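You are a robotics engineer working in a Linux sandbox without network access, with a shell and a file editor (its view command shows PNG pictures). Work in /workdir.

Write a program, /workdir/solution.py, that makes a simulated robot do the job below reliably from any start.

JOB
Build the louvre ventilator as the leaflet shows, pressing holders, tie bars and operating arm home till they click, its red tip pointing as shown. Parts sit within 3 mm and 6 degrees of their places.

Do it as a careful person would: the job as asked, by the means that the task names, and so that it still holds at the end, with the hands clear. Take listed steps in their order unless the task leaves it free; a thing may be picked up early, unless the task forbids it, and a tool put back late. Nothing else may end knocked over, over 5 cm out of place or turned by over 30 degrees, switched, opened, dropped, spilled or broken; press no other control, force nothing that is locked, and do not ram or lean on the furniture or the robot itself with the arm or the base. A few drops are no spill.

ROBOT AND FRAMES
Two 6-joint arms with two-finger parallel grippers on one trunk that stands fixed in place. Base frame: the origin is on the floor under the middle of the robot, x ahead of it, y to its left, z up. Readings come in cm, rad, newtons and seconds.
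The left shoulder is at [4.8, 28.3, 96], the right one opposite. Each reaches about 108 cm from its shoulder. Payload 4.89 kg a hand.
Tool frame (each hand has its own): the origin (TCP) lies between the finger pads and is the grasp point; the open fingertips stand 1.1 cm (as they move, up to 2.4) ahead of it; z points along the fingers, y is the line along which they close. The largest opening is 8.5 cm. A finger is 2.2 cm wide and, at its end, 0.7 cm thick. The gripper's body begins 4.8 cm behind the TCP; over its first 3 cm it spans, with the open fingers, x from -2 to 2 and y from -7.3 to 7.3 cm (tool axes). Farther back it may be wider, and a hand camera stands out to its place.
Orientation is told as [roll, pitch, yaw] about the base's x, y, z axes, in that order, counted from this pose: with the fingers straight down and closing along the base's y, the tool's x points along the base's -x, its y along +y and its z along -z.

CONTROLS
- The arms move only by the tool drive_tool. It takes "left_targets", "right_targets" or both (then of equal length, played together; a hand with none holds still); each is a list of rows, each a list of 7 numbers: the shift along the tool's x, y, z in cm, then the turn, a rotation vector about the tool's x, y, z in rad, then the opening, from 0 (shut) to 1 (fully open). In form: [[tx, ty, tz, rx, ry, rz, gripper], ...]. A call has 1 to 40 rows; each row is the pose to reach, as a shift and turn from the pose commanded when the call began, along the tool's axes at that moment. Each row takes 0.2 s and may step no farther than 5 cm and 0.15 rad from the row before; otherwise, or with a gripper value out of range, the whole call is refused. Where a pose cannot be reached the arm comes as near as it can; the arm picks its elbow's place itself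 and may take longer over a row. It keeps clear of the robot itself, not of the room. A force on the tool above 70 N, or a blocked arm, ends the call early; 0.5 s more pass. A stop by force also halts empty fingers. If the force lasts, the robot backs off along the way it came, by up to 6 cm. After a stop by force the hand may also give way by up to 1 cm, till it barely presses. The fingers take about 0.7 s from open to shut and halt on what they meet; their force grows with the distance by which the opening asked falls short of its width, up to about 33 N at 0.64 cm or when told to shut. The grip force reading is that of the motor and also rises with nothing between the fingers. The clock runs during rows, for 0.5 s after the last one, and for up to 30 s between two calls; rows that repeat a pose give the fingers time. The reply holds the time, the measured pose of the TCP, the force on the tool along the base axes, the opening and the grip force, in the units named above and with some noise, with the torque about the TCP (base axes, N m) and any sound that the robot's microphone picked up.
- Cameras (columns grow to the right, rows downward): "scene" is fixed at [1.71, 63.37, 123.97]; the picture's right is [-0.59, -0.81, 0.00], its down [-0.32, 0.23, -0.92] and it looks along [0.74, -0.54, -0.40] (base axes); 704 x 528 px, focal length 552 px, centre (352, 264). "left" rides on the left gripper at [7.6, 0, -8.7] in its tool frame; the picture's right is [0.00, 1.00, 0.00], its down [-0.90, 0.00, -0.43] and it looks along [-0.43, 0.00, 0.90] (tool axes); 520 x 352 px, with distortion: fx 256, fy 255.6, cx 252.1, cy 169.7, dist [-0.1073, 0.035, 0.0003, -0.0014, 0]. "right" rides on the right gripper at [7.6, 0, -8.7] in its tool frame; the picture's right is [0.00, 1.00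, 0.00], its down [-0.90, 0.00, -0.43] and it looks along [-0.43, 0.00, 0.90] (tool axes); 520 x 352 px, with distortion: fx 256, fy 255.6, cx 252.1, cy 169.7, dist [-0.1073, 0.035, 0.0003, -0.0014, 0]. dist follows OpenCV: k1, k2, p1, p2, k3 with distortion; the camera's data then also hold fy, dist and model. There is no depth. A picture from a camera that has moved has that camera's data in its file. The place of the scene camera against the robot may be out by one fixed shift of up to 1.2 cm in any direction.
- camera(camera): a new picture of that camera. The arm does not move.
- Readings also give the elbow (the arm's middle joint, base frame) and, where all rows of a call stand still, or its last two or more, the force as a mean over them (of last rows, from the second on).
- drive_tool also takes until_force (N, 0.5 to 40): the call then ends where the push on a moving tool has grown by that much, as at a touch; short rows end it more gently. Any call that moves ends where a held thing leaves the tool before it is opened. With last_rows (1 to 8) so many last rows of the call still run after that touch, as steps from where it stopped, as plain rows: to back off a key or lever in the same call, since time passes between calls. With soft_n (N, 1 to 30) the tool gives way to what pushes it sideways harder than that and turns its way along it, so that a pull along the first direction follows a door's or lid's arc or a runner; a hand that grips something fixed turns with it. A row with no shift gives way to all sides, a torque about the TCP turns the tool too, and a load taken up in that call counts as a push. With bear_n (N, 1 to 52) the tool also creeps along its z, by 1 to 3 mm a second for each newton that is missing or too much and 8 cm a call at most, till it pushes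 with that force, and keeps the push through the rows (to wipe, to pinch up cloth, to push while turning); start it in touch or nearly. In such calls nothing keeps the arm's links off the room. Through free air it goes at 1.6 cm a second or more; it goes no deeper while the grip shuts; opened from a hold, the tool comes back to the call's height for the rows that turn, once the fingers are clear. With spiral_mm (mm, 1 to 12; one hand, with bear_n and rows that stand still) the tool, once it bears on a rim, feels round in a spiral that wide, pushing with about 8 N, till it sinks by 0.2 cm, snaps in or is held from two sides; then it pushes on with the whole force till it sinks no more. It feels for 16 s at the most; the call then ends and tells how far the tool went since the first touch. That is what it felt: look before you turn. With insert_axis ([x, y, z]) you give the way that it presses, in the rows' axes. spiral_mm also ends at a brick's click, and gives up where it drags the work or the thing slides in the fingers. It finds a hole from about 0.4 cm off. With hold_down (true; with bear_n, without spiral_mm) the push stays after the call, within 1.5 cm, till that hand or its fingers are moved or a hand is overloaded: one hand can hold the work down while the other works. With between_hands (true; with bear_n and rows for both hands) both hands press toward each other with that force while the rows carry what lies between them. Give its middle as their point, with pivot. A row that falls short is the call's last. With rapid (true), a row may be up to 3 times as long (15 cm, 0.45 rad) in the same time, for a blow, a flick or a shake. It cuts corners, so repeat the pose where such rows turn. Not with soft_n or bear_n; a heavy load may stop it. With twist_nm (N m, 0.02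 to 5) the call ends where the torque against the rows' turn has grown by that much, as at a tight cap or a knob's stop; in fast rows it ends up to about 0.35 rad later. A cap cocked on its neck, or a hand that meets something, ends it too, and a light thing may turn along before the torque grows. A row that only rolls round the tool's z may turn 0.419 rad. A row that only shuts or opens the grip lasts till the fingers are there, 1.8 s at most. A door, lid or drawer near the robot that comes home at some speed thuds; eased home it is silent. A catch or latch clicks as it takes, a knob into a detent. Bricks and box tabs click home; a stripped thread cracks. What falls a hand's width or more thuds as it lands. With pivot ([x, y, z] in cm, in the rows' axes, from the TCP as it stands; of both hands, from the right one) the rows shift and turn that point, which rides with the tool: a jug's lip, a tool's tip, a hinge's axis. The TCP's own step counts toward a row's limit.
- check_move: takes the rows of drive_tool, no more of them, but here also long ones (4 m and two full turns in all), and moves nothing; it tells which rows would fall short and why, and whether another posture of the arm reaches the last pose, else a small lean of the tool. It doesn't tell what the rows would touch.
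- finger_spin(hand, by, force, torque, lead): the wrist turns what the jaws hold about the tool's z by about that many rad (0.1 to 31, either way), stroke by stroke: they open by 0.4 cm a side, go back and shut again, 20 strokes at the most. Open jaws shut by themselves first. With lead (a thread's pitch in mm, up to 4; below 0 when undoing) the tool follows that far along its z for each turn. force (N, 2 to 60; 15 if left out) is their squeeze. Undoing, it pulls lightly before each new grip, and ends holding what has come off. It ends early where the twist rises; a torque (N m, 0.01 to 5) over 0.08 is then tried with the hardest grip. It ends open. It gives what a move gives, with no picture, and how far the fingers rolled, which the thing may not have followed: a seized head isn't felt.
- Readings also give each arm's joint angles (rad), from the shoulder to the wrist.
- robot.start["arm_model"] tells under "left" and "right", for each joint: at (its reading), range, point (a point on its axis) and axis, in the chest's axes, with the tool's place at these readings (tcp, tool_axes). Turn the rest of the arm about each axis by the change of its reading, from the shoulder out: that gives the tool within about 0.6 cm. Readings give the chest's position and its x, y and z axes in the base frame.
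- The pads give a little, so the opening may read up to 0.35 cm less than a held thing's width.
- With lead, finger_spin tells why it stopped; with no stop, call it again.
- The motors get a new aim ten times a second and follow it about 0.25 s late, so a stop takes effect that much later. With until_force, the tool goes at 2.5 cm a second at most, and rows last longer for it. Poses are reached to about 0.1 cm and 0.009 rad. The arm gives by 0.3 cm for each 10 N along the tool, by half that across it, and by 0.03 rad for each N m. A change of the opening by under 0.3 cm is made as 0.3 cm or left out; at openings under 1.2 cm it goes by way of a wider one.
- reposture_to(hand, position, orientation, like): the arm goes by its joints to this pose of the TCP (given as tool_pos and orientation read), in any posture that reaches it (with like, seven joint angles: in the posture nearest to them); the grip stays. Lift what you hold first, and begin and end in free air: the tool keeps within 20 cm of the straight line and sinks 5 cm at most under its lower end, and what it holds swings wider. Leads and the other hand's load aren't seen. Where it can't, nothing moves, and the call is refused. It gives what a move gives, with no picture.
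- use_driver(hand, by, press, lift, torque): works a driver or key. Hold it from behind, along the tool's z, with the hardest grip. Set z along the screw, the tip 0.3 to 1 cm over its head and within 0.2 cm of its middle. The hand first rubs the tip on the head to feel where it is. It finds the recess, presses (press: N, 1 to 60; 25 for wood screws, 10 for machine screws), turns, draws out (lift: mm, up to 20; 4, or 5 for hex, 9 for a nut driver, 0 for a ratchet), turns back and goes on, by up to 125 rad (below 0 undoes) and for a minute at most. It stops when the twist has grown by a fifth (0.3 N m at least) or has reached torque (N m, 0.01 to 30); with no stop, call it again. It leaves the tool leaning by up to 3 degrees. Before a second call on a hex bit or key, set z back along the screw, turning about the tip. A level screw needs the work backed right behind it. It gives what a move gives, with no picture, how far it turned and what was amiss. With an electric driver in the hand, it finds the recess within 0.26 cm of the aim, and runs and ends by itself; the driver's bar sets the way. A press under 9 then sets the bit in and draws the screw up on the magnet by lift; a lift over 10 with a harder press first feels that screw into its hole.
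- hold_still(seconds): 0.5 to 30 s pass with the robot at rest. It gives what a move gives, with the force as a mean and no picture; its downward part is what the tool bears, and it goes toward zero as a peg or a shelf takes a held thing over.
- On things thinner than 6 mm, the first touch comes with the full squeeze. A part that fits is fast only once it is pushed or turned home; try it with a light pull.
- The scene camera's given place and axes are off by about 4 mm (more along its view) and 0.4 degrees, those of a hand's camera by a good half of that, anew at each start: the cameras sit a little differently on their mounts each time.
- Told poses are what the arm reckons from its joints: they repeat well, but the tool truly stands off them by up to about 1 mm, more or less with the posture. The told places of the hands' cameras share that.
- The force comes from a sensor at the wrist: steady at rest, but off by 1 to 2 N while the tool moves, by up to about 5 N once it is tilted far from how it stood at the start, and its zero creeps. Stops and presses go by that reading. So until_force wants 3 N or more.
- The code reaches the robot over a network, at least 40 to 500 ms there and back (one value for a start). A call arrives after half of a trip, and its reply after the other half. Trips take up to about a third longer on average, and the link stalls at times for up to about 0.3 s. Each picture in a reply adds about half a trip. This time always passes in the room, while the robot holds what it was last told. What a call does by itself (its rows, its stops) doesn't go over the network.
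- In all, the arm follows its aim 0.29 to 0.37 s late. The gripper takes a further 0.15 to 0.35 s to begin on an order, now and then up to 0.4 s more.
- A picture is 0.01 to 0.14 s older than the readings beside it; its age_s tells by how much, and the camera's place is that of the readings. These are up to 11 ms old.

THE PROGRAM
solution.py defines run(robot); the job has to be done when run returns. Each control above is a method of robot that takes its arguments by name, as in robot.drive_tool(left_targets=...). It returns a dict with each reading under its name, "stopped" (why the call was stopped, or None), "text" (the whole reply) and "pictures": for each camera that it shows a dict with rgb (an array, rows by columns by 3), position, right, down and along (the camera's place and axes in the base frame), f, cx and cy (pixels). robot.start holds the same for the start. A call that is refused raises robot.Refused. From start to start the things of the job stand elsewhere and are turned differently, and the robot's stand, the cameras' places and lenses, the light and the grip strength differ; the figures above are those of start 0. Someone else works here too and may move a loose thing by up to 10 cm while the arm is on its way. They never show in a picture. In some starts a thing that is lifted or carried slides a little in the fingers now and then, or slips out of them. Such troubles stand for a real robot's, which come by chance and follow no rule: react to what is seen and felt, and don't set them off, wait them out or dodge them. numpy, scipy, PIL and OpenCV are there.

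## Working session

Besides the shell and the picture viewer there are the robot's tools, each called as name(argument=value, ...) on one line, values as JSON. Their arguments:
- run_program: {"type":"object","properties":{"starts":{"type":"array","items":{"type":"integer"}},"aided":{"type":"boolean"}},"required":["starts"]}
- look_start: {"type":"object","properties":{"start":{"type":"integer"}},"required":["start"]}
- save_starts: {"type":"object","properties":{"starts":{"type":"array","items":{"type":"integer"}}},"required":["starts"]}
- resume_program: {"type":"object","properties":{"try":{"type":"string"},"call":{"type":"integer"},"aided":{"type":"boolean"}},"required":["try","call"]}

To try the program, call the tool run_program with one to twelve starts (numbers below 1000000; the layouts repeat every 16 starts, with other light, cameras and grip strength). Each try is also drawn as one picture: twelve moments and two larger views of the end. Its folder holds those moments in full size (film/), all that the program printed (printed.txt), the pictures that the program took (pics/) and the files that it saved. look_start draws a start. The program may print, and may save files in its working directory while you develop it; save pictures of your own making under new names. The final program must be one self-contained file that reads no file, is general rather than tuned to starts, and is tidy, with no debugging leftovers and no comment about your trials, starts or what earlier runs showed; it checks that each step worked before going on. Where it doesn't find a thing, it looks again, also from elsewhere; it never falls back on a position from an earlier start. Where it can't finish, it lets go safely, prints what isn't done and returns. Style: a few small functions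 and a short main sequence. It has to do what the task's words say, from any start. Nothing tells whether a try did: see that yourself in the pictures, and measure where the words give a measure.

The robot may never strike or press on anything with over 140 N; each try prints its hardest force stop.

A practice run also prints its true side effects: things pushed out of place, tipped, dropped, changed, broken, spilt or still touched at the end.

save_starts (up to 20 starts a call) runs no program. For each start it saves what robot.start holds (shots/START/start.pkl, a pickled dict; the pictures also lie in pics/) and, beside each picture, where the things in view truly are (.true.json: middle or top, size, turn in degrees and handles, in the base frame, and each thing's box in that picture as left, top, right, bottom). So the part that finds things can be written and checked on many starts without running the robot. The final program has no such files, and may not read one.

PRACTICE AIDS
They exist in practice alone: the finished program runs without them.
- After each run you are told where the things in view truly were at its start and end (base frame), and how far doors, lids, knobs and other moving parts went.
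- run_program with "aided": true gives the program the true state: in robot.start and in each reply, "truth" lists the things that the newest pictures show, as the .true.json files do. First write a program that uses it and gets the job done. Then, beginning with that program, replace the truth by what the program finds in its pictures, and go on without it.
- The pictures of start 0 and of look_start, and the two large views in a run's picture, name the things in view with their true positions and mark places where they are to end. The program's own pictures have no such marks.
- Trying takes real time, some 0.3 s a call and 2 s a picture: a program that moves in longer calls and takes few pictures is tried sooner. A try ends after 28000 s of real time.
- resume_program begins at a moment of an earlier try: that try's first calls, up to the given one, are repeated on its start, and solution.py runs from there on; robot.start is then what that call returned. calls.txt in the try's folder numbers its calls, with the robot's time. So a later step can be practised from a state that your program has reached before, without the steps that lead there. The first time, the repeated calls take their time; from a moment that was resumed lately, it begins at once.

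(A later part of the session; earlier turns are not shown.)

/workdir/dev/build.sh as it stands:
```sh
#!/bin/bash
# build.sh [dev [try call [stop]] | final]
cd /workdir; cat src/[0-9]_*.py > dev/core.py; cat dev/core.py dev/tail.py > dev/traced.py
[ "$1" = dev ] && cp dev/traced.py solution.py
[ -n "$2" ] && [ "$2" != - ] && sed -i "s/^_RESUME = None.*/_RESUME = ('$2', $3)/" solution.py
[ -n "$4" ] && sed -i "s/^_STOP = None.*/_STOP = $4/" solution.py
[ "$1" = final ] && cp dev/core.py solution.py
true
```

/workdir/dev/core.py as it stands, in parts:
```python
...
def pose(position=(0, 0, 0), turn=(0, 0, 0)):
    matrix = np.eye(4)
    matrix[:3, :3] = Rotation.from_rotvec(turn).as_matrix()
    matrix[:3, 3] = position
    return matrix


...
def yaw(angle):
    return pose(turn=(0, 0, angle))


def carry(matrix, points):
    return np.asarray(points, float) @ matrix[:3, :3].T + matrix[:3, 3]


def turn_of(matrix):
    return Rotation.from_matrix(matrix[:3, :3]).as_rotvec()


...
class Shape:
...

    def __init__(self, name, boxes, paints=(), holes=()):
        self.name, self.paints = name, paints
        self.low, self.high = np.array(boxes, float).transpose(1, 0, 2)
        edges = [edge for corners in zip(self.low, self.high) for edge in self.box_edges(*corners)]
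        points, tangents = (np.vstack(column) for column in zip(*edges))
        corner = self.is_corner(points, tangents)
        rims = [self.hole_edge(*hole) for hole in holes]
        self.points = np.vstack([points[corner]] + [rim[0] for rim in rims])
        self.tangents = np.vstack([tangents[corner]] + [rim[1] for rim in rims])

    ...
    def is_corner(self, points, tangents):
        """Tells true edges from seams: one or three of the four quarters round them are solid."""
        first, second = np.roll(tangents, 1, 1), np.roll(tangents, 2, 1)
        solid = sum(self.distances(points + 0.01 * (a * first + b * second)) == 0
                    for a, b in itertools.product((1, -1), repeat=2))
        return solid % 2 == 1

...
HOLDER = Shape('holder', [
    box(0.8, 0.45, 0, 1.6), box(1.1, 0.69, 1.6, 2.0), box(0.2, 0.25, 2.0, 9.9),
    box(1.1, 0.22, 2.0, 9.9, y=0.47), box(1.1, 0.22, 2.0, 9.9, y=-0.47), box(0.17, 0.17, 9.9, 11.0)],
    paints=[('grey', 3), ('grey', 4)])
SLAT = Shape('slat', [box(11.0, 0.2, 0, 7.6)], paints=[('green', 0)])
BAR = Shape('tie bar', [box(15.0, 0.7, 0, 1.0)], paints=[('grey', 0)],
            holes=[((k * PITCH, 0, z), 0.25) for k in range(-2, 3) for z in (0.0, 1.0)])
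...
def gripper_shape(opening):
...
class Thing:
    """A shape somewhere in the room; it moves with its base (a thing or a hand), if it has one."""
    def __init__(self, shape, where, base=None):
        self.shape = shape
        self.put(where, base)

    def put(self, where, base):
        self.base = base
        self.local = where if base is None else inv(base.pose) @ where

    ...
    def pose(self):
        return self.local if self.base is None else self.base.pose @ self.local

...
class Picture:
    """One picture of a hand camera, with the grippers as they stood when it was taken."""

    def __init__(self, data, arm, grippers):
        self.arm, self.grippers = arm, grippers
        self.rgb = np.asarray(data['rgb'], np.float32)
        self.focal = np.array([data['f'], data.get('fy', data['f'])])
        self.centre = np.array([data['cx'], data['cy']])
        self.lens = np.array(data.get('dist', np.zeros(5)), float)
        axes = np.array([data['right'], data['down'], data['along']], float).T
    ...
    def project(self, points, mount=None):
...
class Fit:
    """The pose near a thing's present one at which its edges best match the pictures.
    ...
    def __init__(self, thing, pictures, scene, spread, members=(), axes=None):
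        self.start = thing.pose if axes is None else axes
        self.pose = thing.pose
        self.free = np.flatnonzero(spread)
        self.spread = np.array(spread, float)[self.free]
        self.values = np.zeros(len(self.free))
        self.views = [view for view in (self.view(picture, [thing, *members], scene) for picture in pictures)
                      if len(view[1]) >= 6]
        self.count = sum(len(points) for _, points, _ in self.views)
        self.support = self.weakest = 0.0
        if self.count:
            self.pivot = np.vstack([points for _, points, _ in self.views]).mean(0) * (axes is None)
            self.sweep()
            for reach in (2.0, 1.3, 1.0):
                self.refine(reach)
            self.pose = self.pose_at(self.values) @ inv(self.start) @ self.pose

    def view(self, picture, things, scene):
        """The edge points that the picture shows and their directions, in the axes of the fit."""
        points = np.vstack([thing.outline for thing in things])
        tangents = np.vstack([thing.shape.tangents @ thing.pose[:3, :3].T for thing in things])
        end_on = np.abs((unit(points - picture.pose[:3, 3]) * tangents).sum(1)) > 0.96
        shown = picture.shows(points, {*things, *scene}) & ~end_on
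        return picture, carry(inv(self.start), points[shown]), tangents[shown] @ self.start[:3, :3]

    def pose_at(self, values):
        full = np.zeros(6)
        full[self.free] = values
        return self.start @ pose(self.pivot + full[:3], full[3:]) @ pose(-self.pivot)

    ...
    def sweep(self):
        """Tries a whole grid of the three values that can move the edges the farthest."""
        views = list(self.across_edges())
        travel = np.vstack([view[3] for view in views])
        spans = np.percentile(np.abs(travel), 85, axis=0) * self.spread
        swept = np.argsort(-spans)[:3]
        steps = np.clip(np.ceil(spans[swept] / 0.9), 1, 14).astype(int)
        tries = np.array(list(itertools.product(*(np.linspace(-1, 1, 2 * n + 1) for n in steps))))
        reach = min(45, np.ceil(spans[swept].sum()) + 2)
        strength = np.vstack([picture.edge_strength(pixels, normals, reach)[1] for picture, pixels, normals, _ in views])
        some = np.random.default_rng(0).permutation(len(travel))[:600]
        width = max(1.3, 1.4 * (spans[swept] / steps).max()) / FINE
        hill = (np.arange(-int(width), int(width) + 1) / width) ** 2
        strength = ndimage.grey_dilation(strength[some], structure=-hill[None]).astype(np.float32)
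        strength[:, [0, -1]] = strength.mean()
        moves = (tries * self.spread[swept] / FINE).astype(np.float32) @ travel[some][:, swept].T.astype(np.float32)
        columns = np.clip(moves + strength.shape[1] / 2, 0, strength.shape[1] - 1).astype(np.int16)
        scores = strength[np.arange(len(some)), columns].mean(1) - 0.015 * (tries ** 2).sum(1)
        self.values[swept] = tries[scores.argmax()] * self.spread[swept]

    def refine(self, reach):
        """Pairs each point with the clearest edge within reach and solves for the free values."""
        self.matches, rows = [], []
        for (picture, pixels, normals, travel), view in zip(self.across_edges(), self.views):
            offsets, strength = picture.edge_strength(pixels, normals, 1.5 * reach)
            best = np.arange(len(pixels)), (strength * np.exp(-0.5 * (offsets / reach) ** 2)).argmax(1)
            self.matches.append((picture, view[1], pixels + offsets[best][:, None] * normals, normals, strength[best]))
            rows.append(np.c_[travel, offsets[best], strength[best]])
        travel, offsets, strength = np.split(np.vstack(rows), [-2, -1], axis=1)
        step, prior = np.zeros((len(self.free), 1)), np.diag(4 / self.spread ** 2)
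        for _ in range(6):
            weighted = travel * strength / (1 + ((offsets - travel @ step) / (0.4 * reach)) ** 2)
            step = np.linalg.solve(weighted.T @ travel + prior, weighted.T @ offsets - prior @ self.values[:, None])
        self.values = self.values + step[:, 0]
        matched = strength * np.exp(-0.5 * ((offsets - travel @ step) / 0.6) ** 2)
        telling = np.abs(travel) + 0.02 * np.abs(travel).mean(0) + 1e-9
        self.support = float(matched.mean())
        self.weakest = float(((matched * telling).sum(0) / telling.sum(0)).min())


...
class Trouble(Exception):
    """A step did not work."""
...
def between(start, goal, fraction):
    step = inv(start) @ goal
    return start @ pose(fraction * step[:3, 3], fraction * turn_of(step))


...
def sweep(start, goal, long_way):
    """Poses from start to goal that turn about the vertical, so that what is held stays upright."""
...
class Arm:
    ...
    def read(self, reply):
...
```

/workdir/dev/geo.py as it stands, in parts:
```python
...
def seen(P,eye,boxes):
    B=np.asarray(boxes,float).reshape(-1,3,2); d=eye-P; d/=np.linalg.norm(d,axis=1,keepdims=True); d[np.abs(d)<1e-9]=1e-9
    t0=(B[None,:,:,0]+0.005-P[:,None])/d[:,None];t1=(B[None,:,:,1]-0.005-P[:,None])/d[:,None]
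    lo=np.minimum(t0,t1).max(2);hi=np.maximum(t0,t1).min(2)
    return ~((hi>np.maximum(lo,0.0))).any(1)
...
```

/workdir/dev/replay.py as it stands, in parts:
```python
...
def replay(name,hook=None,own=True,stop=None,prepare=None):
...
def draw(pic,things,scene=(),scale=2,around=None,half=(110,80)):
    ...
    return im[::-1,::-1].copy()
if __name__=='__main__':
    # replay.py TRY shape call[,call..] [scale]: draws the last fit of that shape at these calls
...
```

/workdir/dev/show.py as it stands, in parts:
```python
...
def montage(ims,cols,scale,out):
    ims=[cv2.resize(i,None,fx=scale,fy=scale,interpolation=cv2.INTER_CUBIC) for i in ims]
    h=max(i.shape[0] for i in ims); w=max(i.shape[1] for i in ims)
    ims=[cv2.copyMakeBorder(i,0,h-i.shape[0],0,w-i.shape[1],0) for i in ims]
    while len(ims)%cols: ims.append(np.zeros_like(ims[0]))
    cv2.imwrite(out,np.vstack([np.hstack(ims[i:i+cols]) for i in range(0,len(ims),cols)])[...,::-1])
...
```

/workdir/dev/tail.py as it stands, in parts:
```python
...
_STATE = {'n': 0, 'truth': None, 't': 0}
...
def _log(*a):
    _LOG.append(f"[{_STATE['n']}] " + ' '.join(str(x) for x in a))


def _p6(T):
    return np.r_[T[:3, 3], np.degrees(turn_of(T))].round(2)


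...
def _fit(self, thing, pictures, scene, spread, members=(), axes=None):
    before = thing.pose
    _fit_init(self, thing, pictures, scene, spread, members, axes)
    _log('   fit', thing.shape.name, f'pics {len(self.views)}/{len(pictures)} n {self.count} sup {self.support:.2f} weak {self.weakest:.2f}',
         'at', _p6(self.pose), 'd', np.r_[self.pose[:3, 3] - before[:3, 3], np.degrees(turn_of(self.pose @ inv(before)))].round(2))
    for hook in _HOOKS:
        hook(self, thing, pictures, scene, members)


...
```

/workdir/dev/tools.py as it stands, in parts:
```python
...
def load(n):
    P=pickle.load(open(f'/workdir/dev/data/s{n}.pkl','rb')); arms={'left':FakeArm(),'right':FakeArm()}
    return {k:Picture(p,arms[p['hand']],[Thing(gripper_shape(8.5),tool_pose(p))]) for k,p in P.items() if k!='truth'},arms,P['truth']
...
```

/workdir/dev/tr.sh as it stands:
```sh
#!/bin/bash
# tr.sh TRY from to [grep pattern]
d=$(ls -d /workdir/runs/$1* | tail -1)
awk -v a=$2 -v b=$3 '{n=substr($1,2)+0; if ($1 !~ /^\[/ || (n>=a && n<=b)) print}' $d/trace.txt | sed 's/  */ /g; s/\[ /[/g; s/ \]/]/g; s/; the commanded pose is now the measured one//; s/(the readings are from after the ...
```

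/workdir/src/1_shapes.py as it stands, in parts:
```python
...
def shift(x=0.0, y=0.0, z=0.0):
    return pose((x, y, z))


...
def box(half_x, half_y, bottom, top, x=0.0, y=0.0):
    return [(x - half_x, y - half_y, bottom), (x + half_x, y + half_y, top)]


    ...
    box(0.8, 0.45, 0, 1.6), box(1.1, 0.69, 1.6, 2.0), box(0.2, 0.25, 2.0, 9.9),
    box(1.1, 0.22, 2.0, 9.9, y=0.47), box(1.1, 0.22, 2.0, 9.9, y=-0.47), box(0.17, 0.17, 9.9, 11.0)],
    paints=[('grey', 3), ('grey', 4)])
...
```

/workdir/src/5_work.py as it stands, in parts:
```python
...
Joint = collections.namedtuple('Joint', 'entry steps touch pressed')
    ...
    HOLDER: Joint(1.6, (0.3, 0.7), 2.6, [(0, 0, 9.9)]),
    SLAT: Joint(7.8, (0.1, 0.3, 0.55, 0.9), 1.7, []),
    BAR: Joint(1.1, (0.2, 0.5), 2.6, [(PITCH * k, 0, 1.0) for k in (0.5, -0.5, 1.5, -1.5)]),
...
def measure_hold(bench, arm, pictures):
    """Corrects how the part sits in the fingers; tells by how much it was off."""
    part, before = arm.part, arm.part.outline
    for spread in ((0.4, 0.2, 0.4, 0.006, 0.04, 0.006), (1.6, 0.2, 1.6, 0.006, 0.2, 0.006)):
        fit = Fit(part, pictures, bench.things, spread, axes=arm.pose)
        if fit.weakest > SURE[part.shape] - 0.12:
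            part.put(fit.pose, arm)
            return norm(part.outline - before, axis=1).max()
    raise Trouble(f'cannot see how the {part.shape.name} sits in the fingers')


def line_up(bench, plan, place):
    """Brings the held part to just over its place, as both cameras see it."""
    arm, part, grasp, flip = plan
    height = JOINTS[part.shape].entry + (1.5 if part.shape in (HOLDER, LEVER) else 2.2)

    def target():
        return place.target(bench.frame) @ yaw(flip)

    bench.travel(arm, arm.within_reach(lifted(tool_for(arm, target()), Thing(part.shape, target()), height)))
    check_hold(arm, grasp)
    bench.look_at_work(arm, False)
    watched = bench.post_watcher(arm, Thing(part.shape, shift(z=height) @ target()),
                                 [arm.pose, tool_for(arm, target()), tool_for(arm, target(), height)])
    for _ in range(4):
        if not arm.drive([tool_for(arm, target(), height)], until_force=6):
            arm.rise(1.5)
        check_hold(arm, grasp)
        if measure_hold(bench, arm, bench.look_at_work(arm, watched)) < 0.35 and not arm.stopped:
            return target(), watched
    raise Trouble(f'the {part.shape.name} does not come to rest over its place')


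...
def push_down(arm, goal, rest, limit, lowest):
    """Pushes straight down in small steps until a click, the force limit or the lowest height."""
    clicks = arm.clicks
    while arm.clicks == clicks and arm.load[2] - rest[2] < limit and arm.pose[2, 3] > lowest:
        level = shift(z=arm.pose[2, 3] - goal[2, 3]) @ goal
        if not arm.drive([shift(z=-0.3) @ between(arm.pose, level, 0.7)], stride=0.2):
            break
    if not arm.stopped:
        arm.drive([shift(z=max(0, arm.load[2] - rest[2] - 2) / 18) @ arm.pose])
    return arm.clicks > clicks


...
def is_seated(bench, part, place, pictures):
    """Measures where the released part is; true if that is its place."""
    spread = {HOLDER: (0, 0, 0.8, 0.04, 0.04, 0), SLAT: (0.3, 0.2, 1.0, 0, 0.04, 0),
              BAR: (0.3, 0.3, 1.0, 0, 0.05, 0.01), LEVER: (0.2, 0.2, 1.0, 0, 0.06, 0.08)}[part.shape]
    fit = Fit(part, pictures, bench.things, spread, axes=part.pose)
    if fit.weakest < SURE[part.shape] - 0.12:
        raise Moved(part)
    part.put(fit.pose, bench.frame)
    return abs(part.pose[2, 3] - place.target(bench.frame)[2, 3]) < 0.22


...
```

View /workdir/view/a.png

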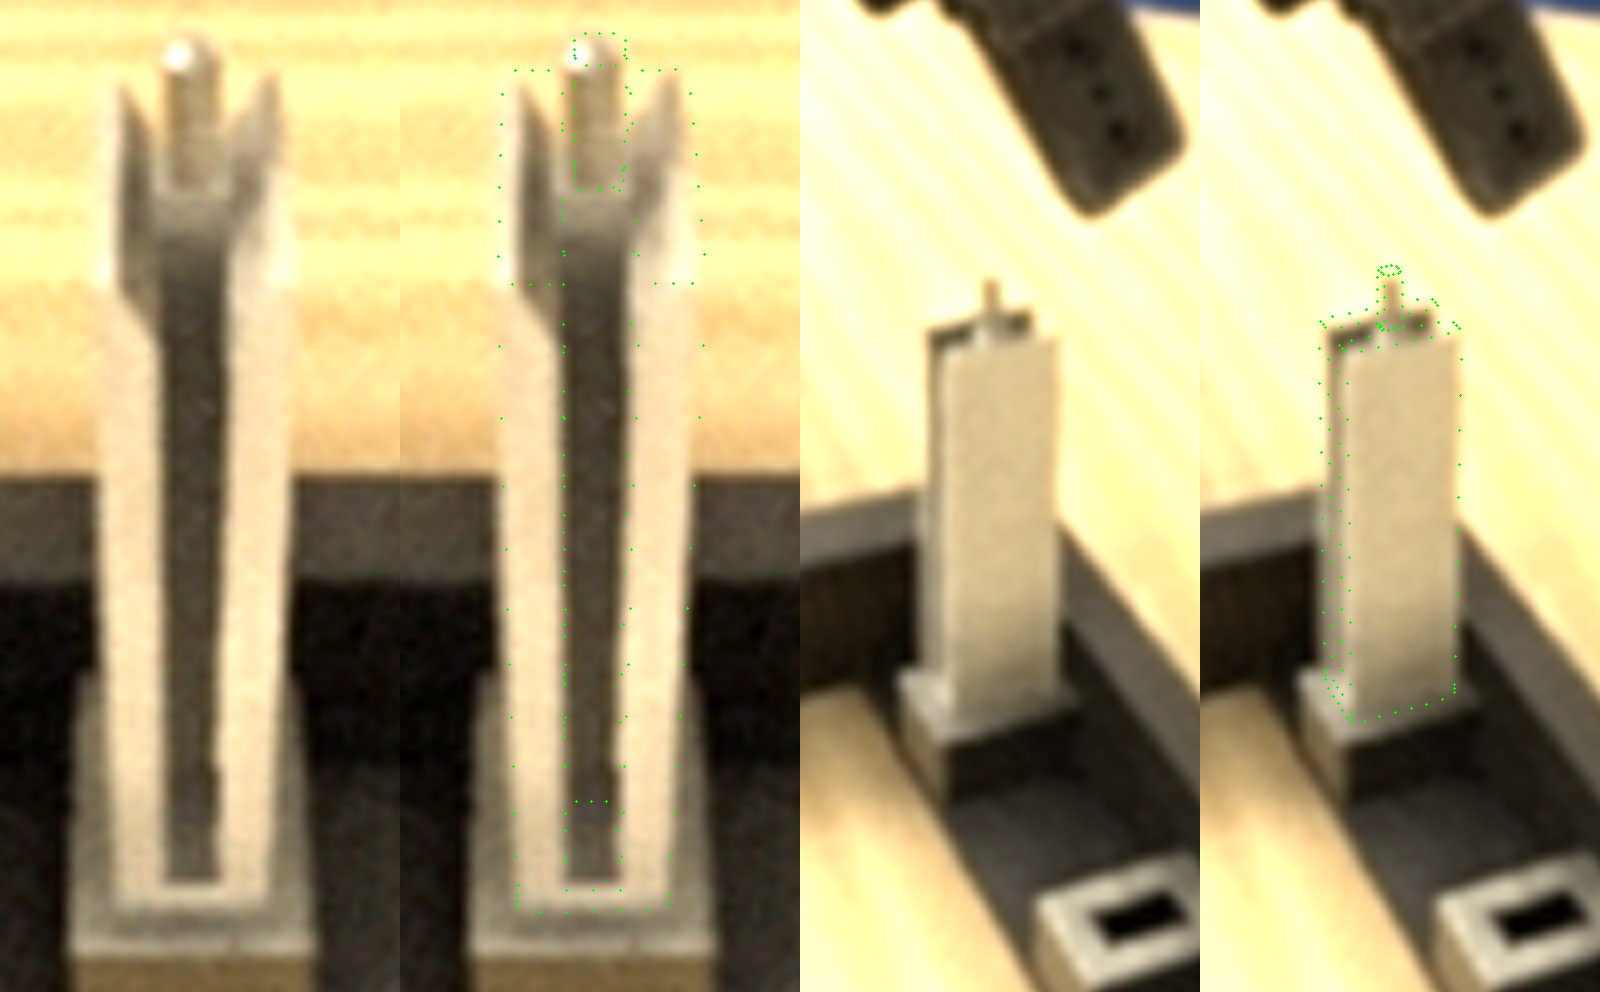

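```bash
cd /workdir; python3 - <<'E'
p='src/1_shapes.py'; s=open(p).read()
s=s.replace("""    box(1.1, 0.22, 2.0, 9.9, y=0.47), box(1.1, 0.22, 2.0, 9.9, y=-0.47), box(0.17, 0.17, 9.9, 11.0)],""",
"""    box(1.1, 0.22, 2.0, 9.2, y=0.47), box(1.1, 0.22, 2.0, 9.2, y=-0.47),
    box(1.1, 0.06, 9.2, 9.72, y=0.63), box(1.1, 0.06, 9.2, 9.72, y=-0.63), box(0.17, 0.17, 9.9, 10.9)],""")
open(p,'w').write(s)
p='src/5_work.py'; s=open(p).read()
s=s.replace("HOLDER: (0, 0, 0.8, 0.04, 0.04, 0)","HOLDER: (0, 0, 0, 0.04, 0.04, 0)")
s=s.replace("SLAT: Joint(7.8,","SLAT: Joint(7.9,")
s=s.replace("shift(z=-0.3) @ between(arm.pose, level, 0.7)], stride=0.2","shift(z=-0.35) @ between(arm.pose, level, 0.7)], stride=0.2")
open(p,'w').write(s)
E
dev/build.sh dev
```

```text
(no output)
```

run_program(starts=[1], aided=true)

```text
start 1: the program ran to its end; ended at 304 s after 138 calls; force stops 0; side effects: vent clip3 is still touched; picture: runs/015_start1/film.png
truly, at the start (base frame, cm): frosted slat middle [75.6, 48.1, 78.6], turned -80.0 degrees; frosted slat middle [76.3, 44.2, 78.6], turned -80.0 degrees; frosted slat middle [77.1, 40.2, 78.6], turned -80.0 degrees; frosted slat middle [77.8, 36.3, 78.6], turned -80.0 degrees; frosted slat middle [78.5, 32.4, 78.6], turned -80.0 degrees; blade holder middle [70.9, -19.2, 80.0], turned -93.0 degrees; blade holder middle [70.7, -23.8, 80.0], turned -93.0 degrees; blade holder middle [75.9, -19.4, 80.0], turned -93.0 degrees; blade holder middle [75.7, -24.0, 80.0], turned -93.0 degrees; blade holder middle [80.9, -19.7, 80.0], turned -93.0 degrees; blade holder middle [80.7, -24.3, 80.0], turned -93.0 degrees; blade holder middle [85.9, -19.9, 80.0], turned -93.0 degrees; blade holder middle [85.7,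 -24.5, 80.0], turned -93.0 degrees; blade holder middle [90.9, -20.2, 80.0], turned -93.0 degrees; blade holder middle [90.7, -24.8, 80.0], turned -93.0 degrees; tie bar middle [97.5, -31.3, 74.5], turned 0.0 degrees
truly, at the end (base frame, cm): frosted slat middle [75.6, 48.1, 78.6], turned -80.0 degrees; frosted slat middle [76.3, 44.2, 78.6], turned -80.0 degrees; frosted slat middle [77.1, 40.2, 78.6], turned -80.0 degrees; frosted slat middle [77.8, 36.3, 78.6], turned -80.0 degrees; frosted slat middle [78.5, 32.4, 78.6], turned -80.0 degrees; blade holder middle [88.4, 18.4, 80.1], turned -90.0 degrees; blade holder middle [88.4, 11.7, 80.1], turned -90.0 degrees; blade holder middle [50.3, -52.0, 102.8], turned -90.0 degrees; blade holder middle [88.4, 5.0, 80.1], turned -90.0 degrees; blade holder middle [80.9, -19.7, 80.0], turned -93.0 degrees; blade holder middle [80.7, -24.3, 80.0], turned -93.0 degrees; blade holder middle [85.9, -19.9, 80.0], turned -93.0 degrees; blade holder middle [85.7, -24.5, 80.0], turned -93.0 degrees; blade holder middle [90.9, -20.2, 80.0], turned -93.0 degrees; blade holder middle [90.7, -24.8, 80.0], turned -93.0 degrees; tie bar middle [97.5, -31.3, 74.5], turned 0.0 degrees
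Stopped: cannot see how the holder sits in the fingers. Not done: holder 4, holder 5, holder 6, holder 7, holder 8, holder 9, holder 10, slat 1, slat 2, slat 3, slat 4, slat 5, far tie bar, near tie bar, operating arm
calls 138 t 304 real 184 cpu 14
```

```bash
cd /workdir; dev/tr.sh 015 40 140 "fit holder|FILLED|choose|watcher|fit frame|fit block" | tail -42; cd dev; python3 replay.py 015 holder 136,137,138
```

```text
[68] FILLED holder 1 [88.27 18.41 74.6 -0.61 -0.13 -179.94] t 153
[68] choose ('left', array([70.69, -23.78, 74.5 , 0. , 0. , 177.12]), 'hold', array([0. , 0. , 8.9 , 43.55, -0. , 174.65]), 3.1) 0.0s
[71] fit block pics 1/1 n 1527 sup 0.50 weak 0.46 at [80.78 -21.97 74. 0. 0. 177.14] d [-0.01 0. 0. 0. 0. 0.01]
[71] fit holder pics 1/1 n 216 sup 0.60 weak 0.42 at [70.7 -23.78 74.5 0. 0. 177.03] d [0.02 -0.01 0. 0. 0. -0.1]
[78] fit frame pics 1/1 n 494 sup 0.66 weak 0.60 at [76.98 4.96 74. 0. 0. 0.13] d [0. -0.04 0. 0. 0. 0.08]
[78] fit frame pics 1/1 n 494 sup 0.65 weak 0.62 at [76.99 4.97 74. 0. 0. 0.06] d [0. 0.02 0. 0. 0. 0.]
[79] watcher True 0.1s
[81] fit frame pics 1/1 n 402 sup 0.58 weak 0.50 at [76.98 4.95 74. 0. 0. 0.1] d [-0. -0.03 0. 0. 0. 0.04]
[81] fit frame pics 1/1 n 403 sup 0.58 weak 0.52 at [76.99 4.96 74. 0. 0. 0.06] d [0. 0.01 0. 0. 0. 0.]
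[82] fit frame pics 1/1 n 752 sup 0.66 weak 0.63 at [76.9 5.01 74.06 0.02 0.01 0.06] d [-0.09 0.06 0.06 0.02 0.01 0.01]
[82] fit holder pics 2/2 n 263 sup 0.60 weak 0.39 at [88.22 11.76 77.69 -0.24 -0.37 179.9] d [-0. 0. 0.02 0.08 -0.44 -0.]
[95] fit frame pics 1/1 n 410 sup 0.59 weak 0.53 at [76.99 5. 74. 0. 0. 0.07] d [0.01 0.04 0. 0. 0. 0.02]
[95] fit frame pics 1/1 n 414 sup 0.60 weak 0.56 at [76.99 5. 74. 0. 0. 0.06] d [0. 0. 0. 0. 0. 0.]
[96] fit frame pics 1/1 n 723 sup 0.66 weak 0.64 at [76.9 5.01 74.06 0.02 0.01 0.07] d [-0.09 0.01 0.06 0.02 0.01 0.01]
[96] fit holder pics 2/2 n 386 sup 0.57 weak 0.45 at [88.29 11.71 74.6 -0.96 0.23 -179.94] d [0. 0. 0. 0.15 0.32 -0.]
[96] FILLED holder 2 [88.29 11.71 74.6 -0.96 0.23 -179.94] t 211
[96] choose ('right', array([75.68, -24.02, 74.5 , 0. , 0. , 177.14]), 'hold', array([0. , 0. , 8.9 , 43.55, -0. , 174.65]), 3.1) 0.0s
[98] fit block pics 1/1 n 1399 sup 0.50 weak 0.44 at [80.78 -21.93 74. 0. 0. 177.19] d [-0.01 0.04 0. 0. 0. 0.05]
[98] fit holder pics 1/1 n 220 sup 0.58 weak 0.43 at [75.71 -23.99 74.5 0. 0. 177.15] d [0.04 -0.01 0. 0. 0. -0.04]
[106] fit frame pics 1/1 n 496 sup 0.67 weak 0.62 at [76.98 5.02 74. 0. 0. 0.06] d [-0.01 0.02 0. 0. 0. 0.]
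[106] fit frame pics 1/1 n 496 sup 0.67 weak 0.63 at [76.98 5.02 74. 0. 0. 0.06] d [-0. -0. 0. 0. 0. 0.]
[107] watcher True 0.1s
[109] fit frame pics 1/1 n 463 sup 0.60 weak 0.57 at [76.99 5.01 74. 0. 0. 0.09] d [0.01 -0.01 0. 0. 0. 0.04]
[109] fit frame pics 1/1 n 462 sup 0.60 weak 0.56 at [76.99 5.02 74. 0. 0. 0.06] d [0. 0.01 0. 0. 0. 0.]
[110] fit frame pics 1/1 n 927 sup 0.58 weak 0.55 at [76.98 4.98 73.96 0. 0.01 0.06] d [-0.01 -0.04 -0.04 0. 0.01 0.]
[110] fit holder pics 2/2 n 277 sup 0.56 weak 0.40 at [88.23 5.01 77.53 1.1 0.14 -179.78] d [0.03 0.02 -0.15 0.09 -0.99 -0.01]
[122] fit frame pics 1/1 n 453 sup 0.62 weak 0.57 at [76.96 5.03 74. 0. 0. 0.06] d [-0.04 0.01 0. 0. 0. 0.01]
[122] fit frame pics 1/1 n 453 sup 0.62 weak 0.59 at [76.96 5.03 74. 0. 0. 0.06] d [0. 0. 0. 0. 0. 0.]
[123] fit frame pics 1/1 n 899 sup 0.57 weak 0.55 at [76.98 4.98 73.95 0. 0.01 0.08] d [0.03 -0.06 -0.05 0. 0.01 0.03]
[123] fit holder pics 2/2 n 396 sup 0.57 weak 0.40 at [88.26 5.05 74.6 -0.46 -0.07 -179.94] d [-0. -0. 0. -0.04 0.01 0.]
[123] FILLED holder 3 [88.26 5.05 74.6 -0.46 -0.07 -179.94] t 266
[123] choose ('right', array([75.9 , -19.39, 74.5 , 0. , 0. , 177.19]), 'hold', array([0. , 0. , 8.9 , 43.55, -0. , 174.65]), 3.1) 0.0s
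[125] fit block pics 1/1 n 1233 sup 0.55 weak 0.46 at [80.84 -21.99 74. 0. 0. 177.02] d [0.06 -0.06 0. 0. 0. -0.17]
[125] fit holder pics 1/1 n 219 sup 0.61 weak 0.42 at [75.96 -19.43 74.5 0. 0. 176.87] d [-0.01 -0. 0. 0. 0. -0.15]
[132] fit frame pics 1/1 n 450 sup 0.68 weak 0.64 at [76.96 5.01 74. 0. 0. 0.07] d [0. -0.02 0. 0. 0. 0.01]
[132] fit frame pics 1/1 n 450 sup 0.67 weak 0.66 at [76.96 5.01 74. 0. 0. 0.06] d [0. 0. 0. 0. 0. 0.]
[133] watcher True 0.1s
[135] fit frame pics 1/1 n 399 sup 0.59 weak 0.55 at [76.99 5.05 74. 0. 0. 0.02] d [0.03 0.04 0. 0. 0. -0.04]
[135] fit frame pics 1/1 n 401 sup 0.59 weak 0.56 at [76.99 5.04 74. 0. 0. 0.06] d [-0. -0.01 0. 0. 0. 0.]
[136] fit frame pics 1/1 n 710 sup 0.57 weak 0.54 at [76.97 5.02 73.99 -0. 0.01 0.09] d [-0.02 -0.02 -0.01 -0. 0.01 0.04]
[136] fit holder pics 2/2 n 278 sup 0.56 weak 0.33 at [88.24 -1.65 77.75 0.68 -0.31 -179.94] d [-0.11 0.06 0.02 0.01 -0.32 -0.01]
[136] fit holder pics 2/2 n 278 sup 0.34 weak 0.28 at [89.45 -1.66 78.09 -3.66 -0.3 -179.93] d [1.1 0.05 0.36 0.01 2.44 -0.03]
Stopped: cannot see how the holder sits in the fingers. Not done: holder 4, holder 5, holder 6, holder 7, holder 8, holder 9, holder 10, slat 1, slat 2, slat 3, slat 4, slat 5, far tie bar, near tie bar, operating arm
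calls 138 t 304 real 14 cpu 20
```

View /workdir/view/a.png

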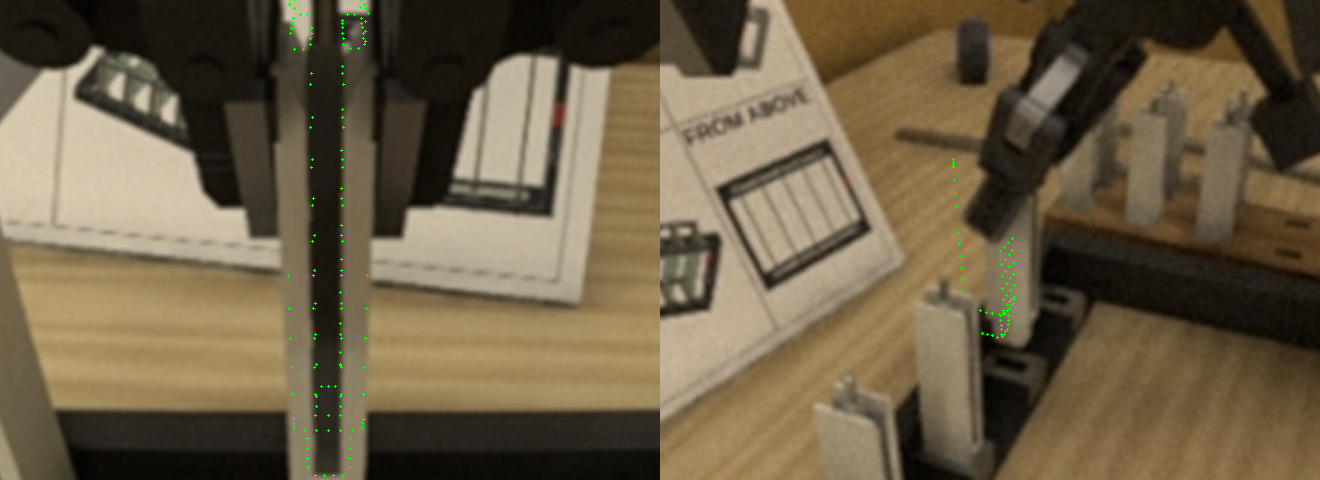

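```bash
cd /workdir/dev; cat > grab.py <<'E'
"""collects frozen copies of the fits of a try: grab(name, shapes) -> list of dict(call, thing, pictures, scene, members, fit pose)"""
from replay import *
import copy
def grab(name,shapes,own=True):
    out=[]
    def hook(m,fit,thing,pictures,scene,members):
        if thing.shape.name in shapes and len(pictures)<=4:
            fz=lambda t:(t.shape.name,t.pose.copy())
            out.append(dict(run=name,call=m._STATE['n'],thing=fz(thing),pose=fit.pose,support=fit.support,axes=fit.start,free=fit.free,spread=fit.spread,
                held=thing.base is not None and not hasattr(thing.base,'shape'),members=[fz(t) for t in members],
                scene=[fz(t) for t in scene if t is not thing and t not in members],truth=m._STATE['truth'],
                pics=[dict(rgb=p.rgb.astype(np.uint8),pose=p.pose,focal=p.focal,centre=p.centre,lens=p.lens,grippers=[(g.pose,round(2*g.shape.low[0,1],1)) for g in p.grippers]) for p in pictures]))
    replay(name,hook,own); return out
def thaw(C,d):
    S={s.name:s for s in (C.FRAME,C.HOLDER,C.SLAT,C.BAR,C.LEVER,C.BLOCK,C.RACK)}
    class A: mount=np.eye(4)
    pics=[C.Picture(dict(rgb=p['rgb'],f=p['focal'][0],fy=p['focal'][1],cx=p['centre'][0],cy=p['centre'][1],dist=p['lens'],position=p['pose'][:3,3],right=p['pose'][:3,0],down=p['pose'][:3,1],along=p['pose'][:3,2]),A,[C.Thing(C.gripper_shape(w),T) for T,w in p['grippers']]) for p in d['pics']]
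    mk=lambda t:C.Thing(S[t[0]],t[1])
    thing=mk(d['thing']); members=[C.Thing(S[n],T,thing) for n,T in d['members']]
    return thing,pics,[mk(t) for t in d['scene']],members
if __name__=='__main__':
    pickle.dump(grab(sys.argv[1],('holder','slat','tie bar','operating arm')),open(f'/workdir/dev/data/fits{sys.argv[1]}.pkl','wb'))
E
python3 grab.py 015 >/dev/null; python3 - <<'E'
from grab import *
import core as C
np.set_printoptions(precision=2,suppress=True,linewidth=150)
D=pickle.load(open('data/fits015.pkl','rb'))
import collections
acc=collections.defaultdict(list)
for d in D:
    if d['support']<0.45: continue
    t,pics,scene,_=thaw(C,d); t.put(d['pose'],None)
    f=C.Fit(t,pics,scene,(.01,.01,.01,0,0,0),axes=t.pose)
    for (p,pts,pix,nrm,st),v in zip(f.matches,f.views):
        off=((pix-p.project(C.carry(f.pose,pts)))*nrm).sum(1)
        for q,tg,o,s in zip(pts,v[2],off,st):
            ax=np.abs(tg).argmax(); k=np.abs(q).round(2); k[ax]=-1; acc[tuple(k.tolist())].append(s*np.exp(-.5*(o/.6)**2))
for k in sorted(acc): print(k,len(acc[k]),round(np.mean(acc[k]),2))
E
```

```text
(-1.0, 0.17, 9.9) 66 0.44
(-1.0, 0.17, 10.9) 60 0.56
(-1.0, 0.25, 2.0) 57 0.93
(-1.0, 0.25, 9.2) 94 0.59
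(-1.0, 0.25, 9.9) 66 0.33
(-1.0, 0.45, 0.0) 24 0.63
(-1.0, 0.57, 9.2) 138 0.43
(-1.0, 0.57, 9.72) 150 0.33
(-1.0, 0.69, 1.6) 41 0.38
(-1.0, 0.69, 9.72) 114 0.69
(0.17, -1.0, 9.9) 42 0.24
(0.17, -1.0, 10.9) 84 0.49
(0.17, 0.17, -1.0) 206 0.63
(0.2, -1.0, 2.0) 33 0.1
(0.2, -1.0, 9.9) 45 0.31
(0.2, 0.25, -1.0) 333 0.81
(0.8, -1.0, 0.0) 32 0.37
(0.8, 0.45, -1.0) 84 0.64
(1.1, -1.0, 1.6) 90 0.56
(1.1, -1.0, 2.0) 55 0.47
(1.1, -1.0, 9.2) 106 0.18
(1.1, -1.0, 9.72) 90 0.33
(1.1, 0.25, -1.0) 365 0.74
(1.1, 0.57, -1.0) 153 0.33
(1.1, 0.69, -1.0) 606 0.74
```

```bash
cd /workdir; python3 - <<'E'
p='src/1_shapes.py'; s=open(p).read()
s=s.replace("""    box(1.1, 0.22, 2.0, 9.2, y=0.47), box(1.1, 0.22, 2.0, 9.2, y=-0.47),
    box(1.1, 0.06, 9.2, 9.72, y=0.63), box(1.1, 0.06, 9.2, 9.72, y=-0.63), box(0.17, 0.17, 9.9, 10.9)],
    paints=[('grey', 3), ('grey', 4)])""",
"""    box(1.1, 0.22, 2.0, 9.72, y=0.47), box(1.1, 0.22, 2.0, 9.72, y=-0.47), box(0.17, 0.17, 9.9, 10.9)],
    paints=[('grey', 3), ('grey', 4)], bevelled=box(1.2, 0.68, 9.2, 9.95))""")
s=s.replace("def __init__(self, name, boxes, paints=(), holes=()):","def __init__(self, name, boxes, paints=(), holes=(), bevelled=box(0, 0, 0, 0)):")
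s=s.replace("corner = self.is_corner(points, tangents)\n","corner = self.is_corner(points, tangents) & ~((points > bevelled[0]) & (points < bevelled[1])).all(1)\n")
open(p,'w').write(s)
p='src/2_vision.py'; s=open(p).read()
old=s[s.index("        self.support = self.weakest = 0.0\n"):s.index("    def view(self")]
new='''        self.support = self.weakest = 0.0
        if self.count:
            self.pivot = np.vstack([points for _, points, _ in self.views]).mean(0) * (axes is None)
            outcomes = []
            for self.values in self.sweep():
                for reach in (2.5, 1.5, 1.0):
                    self.refine(reach)
                outcomes.append((self.support - 0.01 * norm(self.values / self.spread), self.values))
            self.values = max(outcomes, key=lambda outcome: outcome[0])[1]
            self.refine(1.0)
            self.pose = self.pose_at(self.values) @ inv(self.start) @ self.pose

'''
s=s.replace(old,new)
old=s[s.index("        scores = strength[np.arange(len(some)), columns]"):s.index("    def refine(self")]
new='''        scores = strength[np.arange(len(some)), columns].mean(1).reshape(2 * steps + 1)
        peaks = np.flatnonzero(scores == ndimage.maximum_filter(scores, 3))
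        peaks = peaks[np.argsort(-scores.flat[peaks])[:4]]
        starts = np.zeros((len(peaks) + 1, len(self.free)))
        starts[1:, swept] = tries[peaks] * self.spread[swept]
        return starts

'''
s=s.replace(old,new)
s=s.replace('"""Tries a whole grid of the three values that can move the edges the farthest."""','"""Values worth refining: the present ones, and the best on a grid of the three that tell most."""')
open(p,'w').write(s)
E
dev/build.sh; cd dev; cat > t6.py <<'E'
from grab import *
import core as C,time
np.set_printoptions(precision=2,suppress=True,linewidth=150)
D=[d for n in sys.argv[2:] for d in pickle.load(open(f'data/fits{n}.pkl','rb'))]
rng=np.random.default_rng(0); seen=set()
for d in D:
    if not d['held'] or (d['run'],d['call']) in seen or not d['thing'][0].startswith(sys.argv[1]): continue
    seen.add((d['run'],d['call']))
    t,pics,scene,_=thaw(C,d); A=d['axes']
    f0=C.Fit(t,pics,scene,(0.4, 0.2, 0.4, 0.006, 0.04, 0.006),axes=A); t.put(f0.pose,None); X0=t.outline; out=[]; t0=time.time()
    for k in range(8):
        v=rng.uniform(-1,1,3)*(1.2,1.2,0.12)
        t.put(A@C.pose((v[0],0,v[1]),(0,v[2],0))@C.inv(A)@f0.pose,None)
        for it in range(2):
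            f=C.Fit(t,pics,scene,(1.6, 0.15, 1.6, 0.006, 0.2, 0.006),axes=A); t.put(f.pose,None)
        out.append(f'{np.linalg.norm(t.outline-X0,axis=1).max():.2f}/{f.support:.2f}')
    print(d['run'],d['call'],len(pics),f'{f0.support:.2f} {f0.weakest:.2f}',' '.join(out),f'{(time.time()-t0)/16:.2f}s')
E
python3 t6.py holder 015
```

```text
015 55 2 0.70 0.58 0.22/0.71 0.23/0.71 0.04/0.71 0.21/0.69 0.04/0.71 0.13/0.71 0.15/0.71 0.14/0.71 0.07s
015 82 2 0.69 0.57 0.19/0.69 0.15/0.70 0.18/0.69 0.23/0.70 0.17/0.70 0.23/0.70 0.23/0.70 0.22/0.70 0.06s
015 110 2 0.64 0.47 0.27/0.67 0.27/0.67 0.26/0.67 0.27/0.67 0.26/0.66 0.27/0.67 0.26/0.65 0.25/0.66 0.06s
015 136 2 0.68 0.50 0.19/0.68 0.19/0.68 0.19/0.68 0.17/0.68 0.19/0.68 0.19/0.68 0.21/0.68 0.16/0.67 0.07s
```

```bash
cd /workdir/dev; python3 - <<'E'
from grab import *
import core as C,time
np.set_printoptions(precision=2,suppress=True,linewidth=150)
D=pickle.load(open('data/fits015.pkl','rb')); seen=set(); ims=[]
for d in D:
    if not d['held'] or d['call'] in seen: continue
    seen.add(d['call'])
    t,pics,scene,_=thaw(C,d); A=d['axes']; T0=t.pose
    tr=[x for x in d['truth'] if x['name']=='blade holder' and x['centre'][2]>81]
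    print(d['call'],'kin mid',C.carry(T0,(0,0,5.5)),'truth',[(x['centre'],x['tilt']) for x in tr])
    for sp in ((0.4, 0.2, 0.4, 0.006, 0.04, 0.006),(1.6, 0.15, 1.6, 0.006, 0.2, 0.006)):
        t.put(T0,None)
        for it in range(2):
            f=C.Fit(t,pics,scene,sp,axes=A); t.put(f.pose,None)
            print('   foot',f.pose[:3,3]-T0[:3,3],'pitch',np.degrees(C.turn_of(f.pose@C.inv(T0))),round(f.support,2),round(f.weakest,2))
    if d['call'] in (110,136): ims+=[draw(p,[t],scene,5,t.middle,(50,75)) for p in pics]
from show import montage
montage(ims,4,0.8,'/workdir/view/a.png')
E
```

```text
55 kin mid [88.27 18.39 83.28] truth [([88.2, 18.4, 83.3], 1)]
   foot [-0.06  0.01  0.03] pitch [0.06 0.35 0.01] 0.7 0.58
   foot [-0.07  0.01  0.03] pitch [0.1  0.49 0.01] 0.71 0.58
   foot [-0.07  0.01  0.02] pitch [0.06 0.62 0.01] 0.7 0.58
   foot [-0.05  0.01  0.05] pitch [ 0.1  -0.28  0.01] 0.71 0.57
82 kin mid [88.25 11.74 83.17] truth [([88.2, 11.8, 83.1], 0)]
   foot [-0.    0.01  0.02] pitch [ 0.09 -0.39  0.  ] 0.69 0.57
   foot [0.01 0.01 0.02] pitch [ 0.14 -0.59  0.01] 0.69 0.57
   foot [0.07 0.   0.06] pitch [ 0.08 -1.89 -0.  ] 0.69 0.55
   foot [0.07 0.01 0.07] pitch [ 0.12 -1.98  0.  ] 0.7 0.55
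110 kin mid [88.22  4.99 83.18] truth [([88.2, 5.0, 83.0], 1)]
   foot [ 0.03  0.02 -0.16] pitch [ 0.08 -0.83 -0.01] 0.64 0.47
   foot [ 0.05  0.03 -0.14] pitch [ 0.13 -1.48 -0.01] 0.66 0.49
   foot [ 0.09  0.02 -0.11] pitch [ 0.1  -2.48 -0.01] 0.66 0.53
   foot [ 0.1   0.03 -0.11] pitch [ 0.15 -2.55 -0.02] 0.67 0.54
136 kin mid [88.34 -1.69 83.23] truth [([88.3, -1.7, 83.2], 0)]
   foot [-0.12  0.06  0.09] pitch [ 0.02  0.2  -0.01] 0.68 0.5
   foot [-0.12  0.06  0.1 ] pitch [ 0.03  0.02 -0.01] 0.68 0.49
   foot [-0.08  0.06  0.12] pitch [ 0.03 -0.91 -0.  ] 0.68 0.5
   foot [-0.08  0.07  0.12] pitch [ 0.04 -0.98 -0.  ] 0.68 0.49
```

View /workdir/view/a.png

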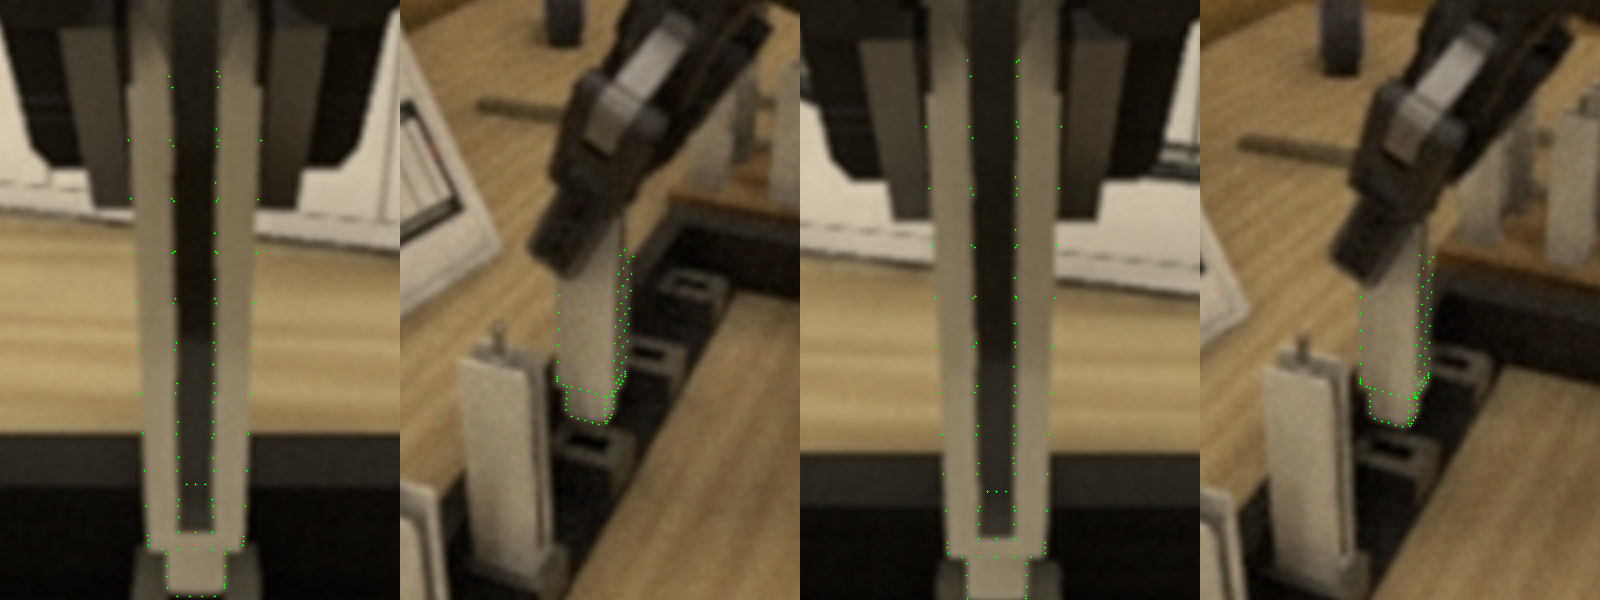

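```bash
cd /workdir; python3 - <<'E'
p='src/5_work.py'; s=open(p).read()
old=s[s.index("    part, before = arm.part, arm.part.outline\n"):s.index("def line_up(")]
new='''    part, before = arm.part, arm.part.outline
    axes = pose(arm.pose[:3, 3], turn_of(part.pose))
    twist = 0.006 * (part.shape in (SLAT, BAR))
    kept = Fit(part, pictures, bench.things, (0.4 * (part.shape is not HOLDER), 0.15, 0.3, 0, 0.03, twist), axes=axes)
    slid = Fit(part, pictures, bench.things, (1.6, 0.15, 1.6, 0, 0.2, twist), axes=axes)
    fit = slid if slid.support > kept.support + 0.05 else kept
    if fit.support < 0.42:
        raise Trouble(f'cannot see how the {part.shape.name} sits in the fingers')
    part.put(fit.pose, arm)
    return norm(part.outline - before, axis=1).max()


'''
s=s.replace(old,new)
open(p,'w').write(s)
p='dev/tail.py'; s=open(p).read()
s=s.replace("""    _log('   fit', thing.shape.name, f'pics {len(self.views)}/{len(pictures)} n {self.count} sup {self.support:.2f} weak {self.weakest:.2f}',
         'at', _p6(self.pose), 'd', np.r_[self.pose[:3, 3] - before[:3, 3], np.degrees(turn_of(self.pose @ inv(before)))].round(2))""",
"""    tr = ''
    if _STATE['truth'] and thing.shape in (HOLDER, SLAT, BAR):
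        mid = carry(self.pose, (0, 0, {HOLDER: 5.5, SLAT: 3.8, BAR: 0.5}[thing.shape]))
        near = [x for x in _STATE['truth'] if norm(x['centre'] - mid) < 2.2 and x['name'].endswith(thing.shape.name)]
        tr = near and f"ERR {(mid - near[0]['centre']).round(2)} {near[0]['tilt']}" or ''
    _log('   fit', thing.shape.name, f'p{len(self.views)}/{len(pictures)} n{self.count} s{self.support:.2f} w{self.weakest:.2f}',
         _p6(self.pose), 'd', np.r_[self.pose[:3, 3] - before[:3, 3], np.degrees(turn_of(self.pose @ inv(before)))].round(2), tr)""")
s=s.replace("""def _p6(T):
    return np.r_[T[:3, 3], np.degrees(turn_of(T))].round(2)""","""def _p6(T):
    h = np.arctan2(T[1, 0], T[0, 0])
    return np.r_[T[:3, 3], np.degrees(turn_of(T @ yaw(-h))[:2]), np.degrees(h)].round(2)""")
open(p,'w').write(s)
E
dev/build.sh dev
```

```text
(no output)
```

run_program(starts=[1], aided=true)

```text
start 1: the program ran to its end; ended at 957 s after 482 calls; force stops 0; side effects: none; picture: runs/016_start1/film.png
truly, at the start (base frame, cm): frosted slat middle [75.6, 48.1, 78.6], turned -80.0 degrees; frosted slat middle [76.3, 44.2, 78.6], turned -80.0 degrees; frosted slat middle [77.1, 40.2, 78.6], turned -80.0 degrees; frosted slat middle [77.8, 36.3, 78.6], turned -80.0 degrees; frosted slat middle [78.5, 32.4, 78.6], turned -80.0 degrees; blade holder middle [70.9, -19.2, 80.0], turned -93.0 degrees; blade holder middle [70.7, -23.8, 80.0], turned -93.0 degrees; blade holder middle [75.9, -19.4, 80.0], turned -93.0 degrees; blade holder middle [75.7, -24.0, 80.0], turned -93.0 degrees; blade holder middle [80.9, -19.7, 80.0], turned -93.0 degrees; blade holder middle [80.7, -24.3, 80.0], turned -93.0 degrees; blade holder middle [85.9,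 -19.9, 80.0], turned -93.0 degrees; blade holder middle [85.7, -24.5, 80.0], turned -93.0 degrees; blade holder middle [90.9, -20.2, 80.0], turned -93.0 degrees; blade holder middle [90.7, -24.8, 80.0], turned -93.0 degrees; tie bar middle [97.5, -31.3, 74.5], turned 0.0 degrees
truly, at the end (base frame, cm): frosted slat middle [77.0, 18.4, 80.4], turned -90.0 degrees; frosted slat middle [77.0, 11.7, 80.4], turned -90.0 degrees; frosted slat middle [77.0, 5.0, 80.4], turned -90.0 degrees; frosted slat middle [77.0, -1.7, 80.4], turned -90.0 degrees; frosted slat middle [77.0, -8.4, 80.4], turned -90.0 degrees; blade holder middle [88.3, 18.4, 80.1], turned -90.0 degrees; blade holder middle [88.4, 11.7, 80.1], turned -90.0 degrees; blade holder middle [88.3, -1.7, 80.1], turned -90.0 degrees; blade holder middle [88.4, 5.0, 80.1], turned -90.0 degrees; blade holder middle [65.8, 18.4, 80.1], turned -90.0 degrees; blade holder middle [88.4, -8.4, 80.1], turned -90.0 degrees; blade holder middle [65.7, 5.0, 80.1], turned -90.0 degrees; blade holder middle [65.8, 11.7, 80.1], turned -90.0 degrees; blade holder middle [65.7, -8.4, 80.1], turned -90.0 degrees; blade holder middle [65.8, -1.7, 80.1], turned -90.0 degrees; tie bar middle [97.5, -31.3, 74.5], turned 0.0 degrees
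Stopped: the tie bar slipped out of the fingers. Not done: far tie bar, near tie bar, operating arm
calls 482 t 957 real 871 cpu 34
```

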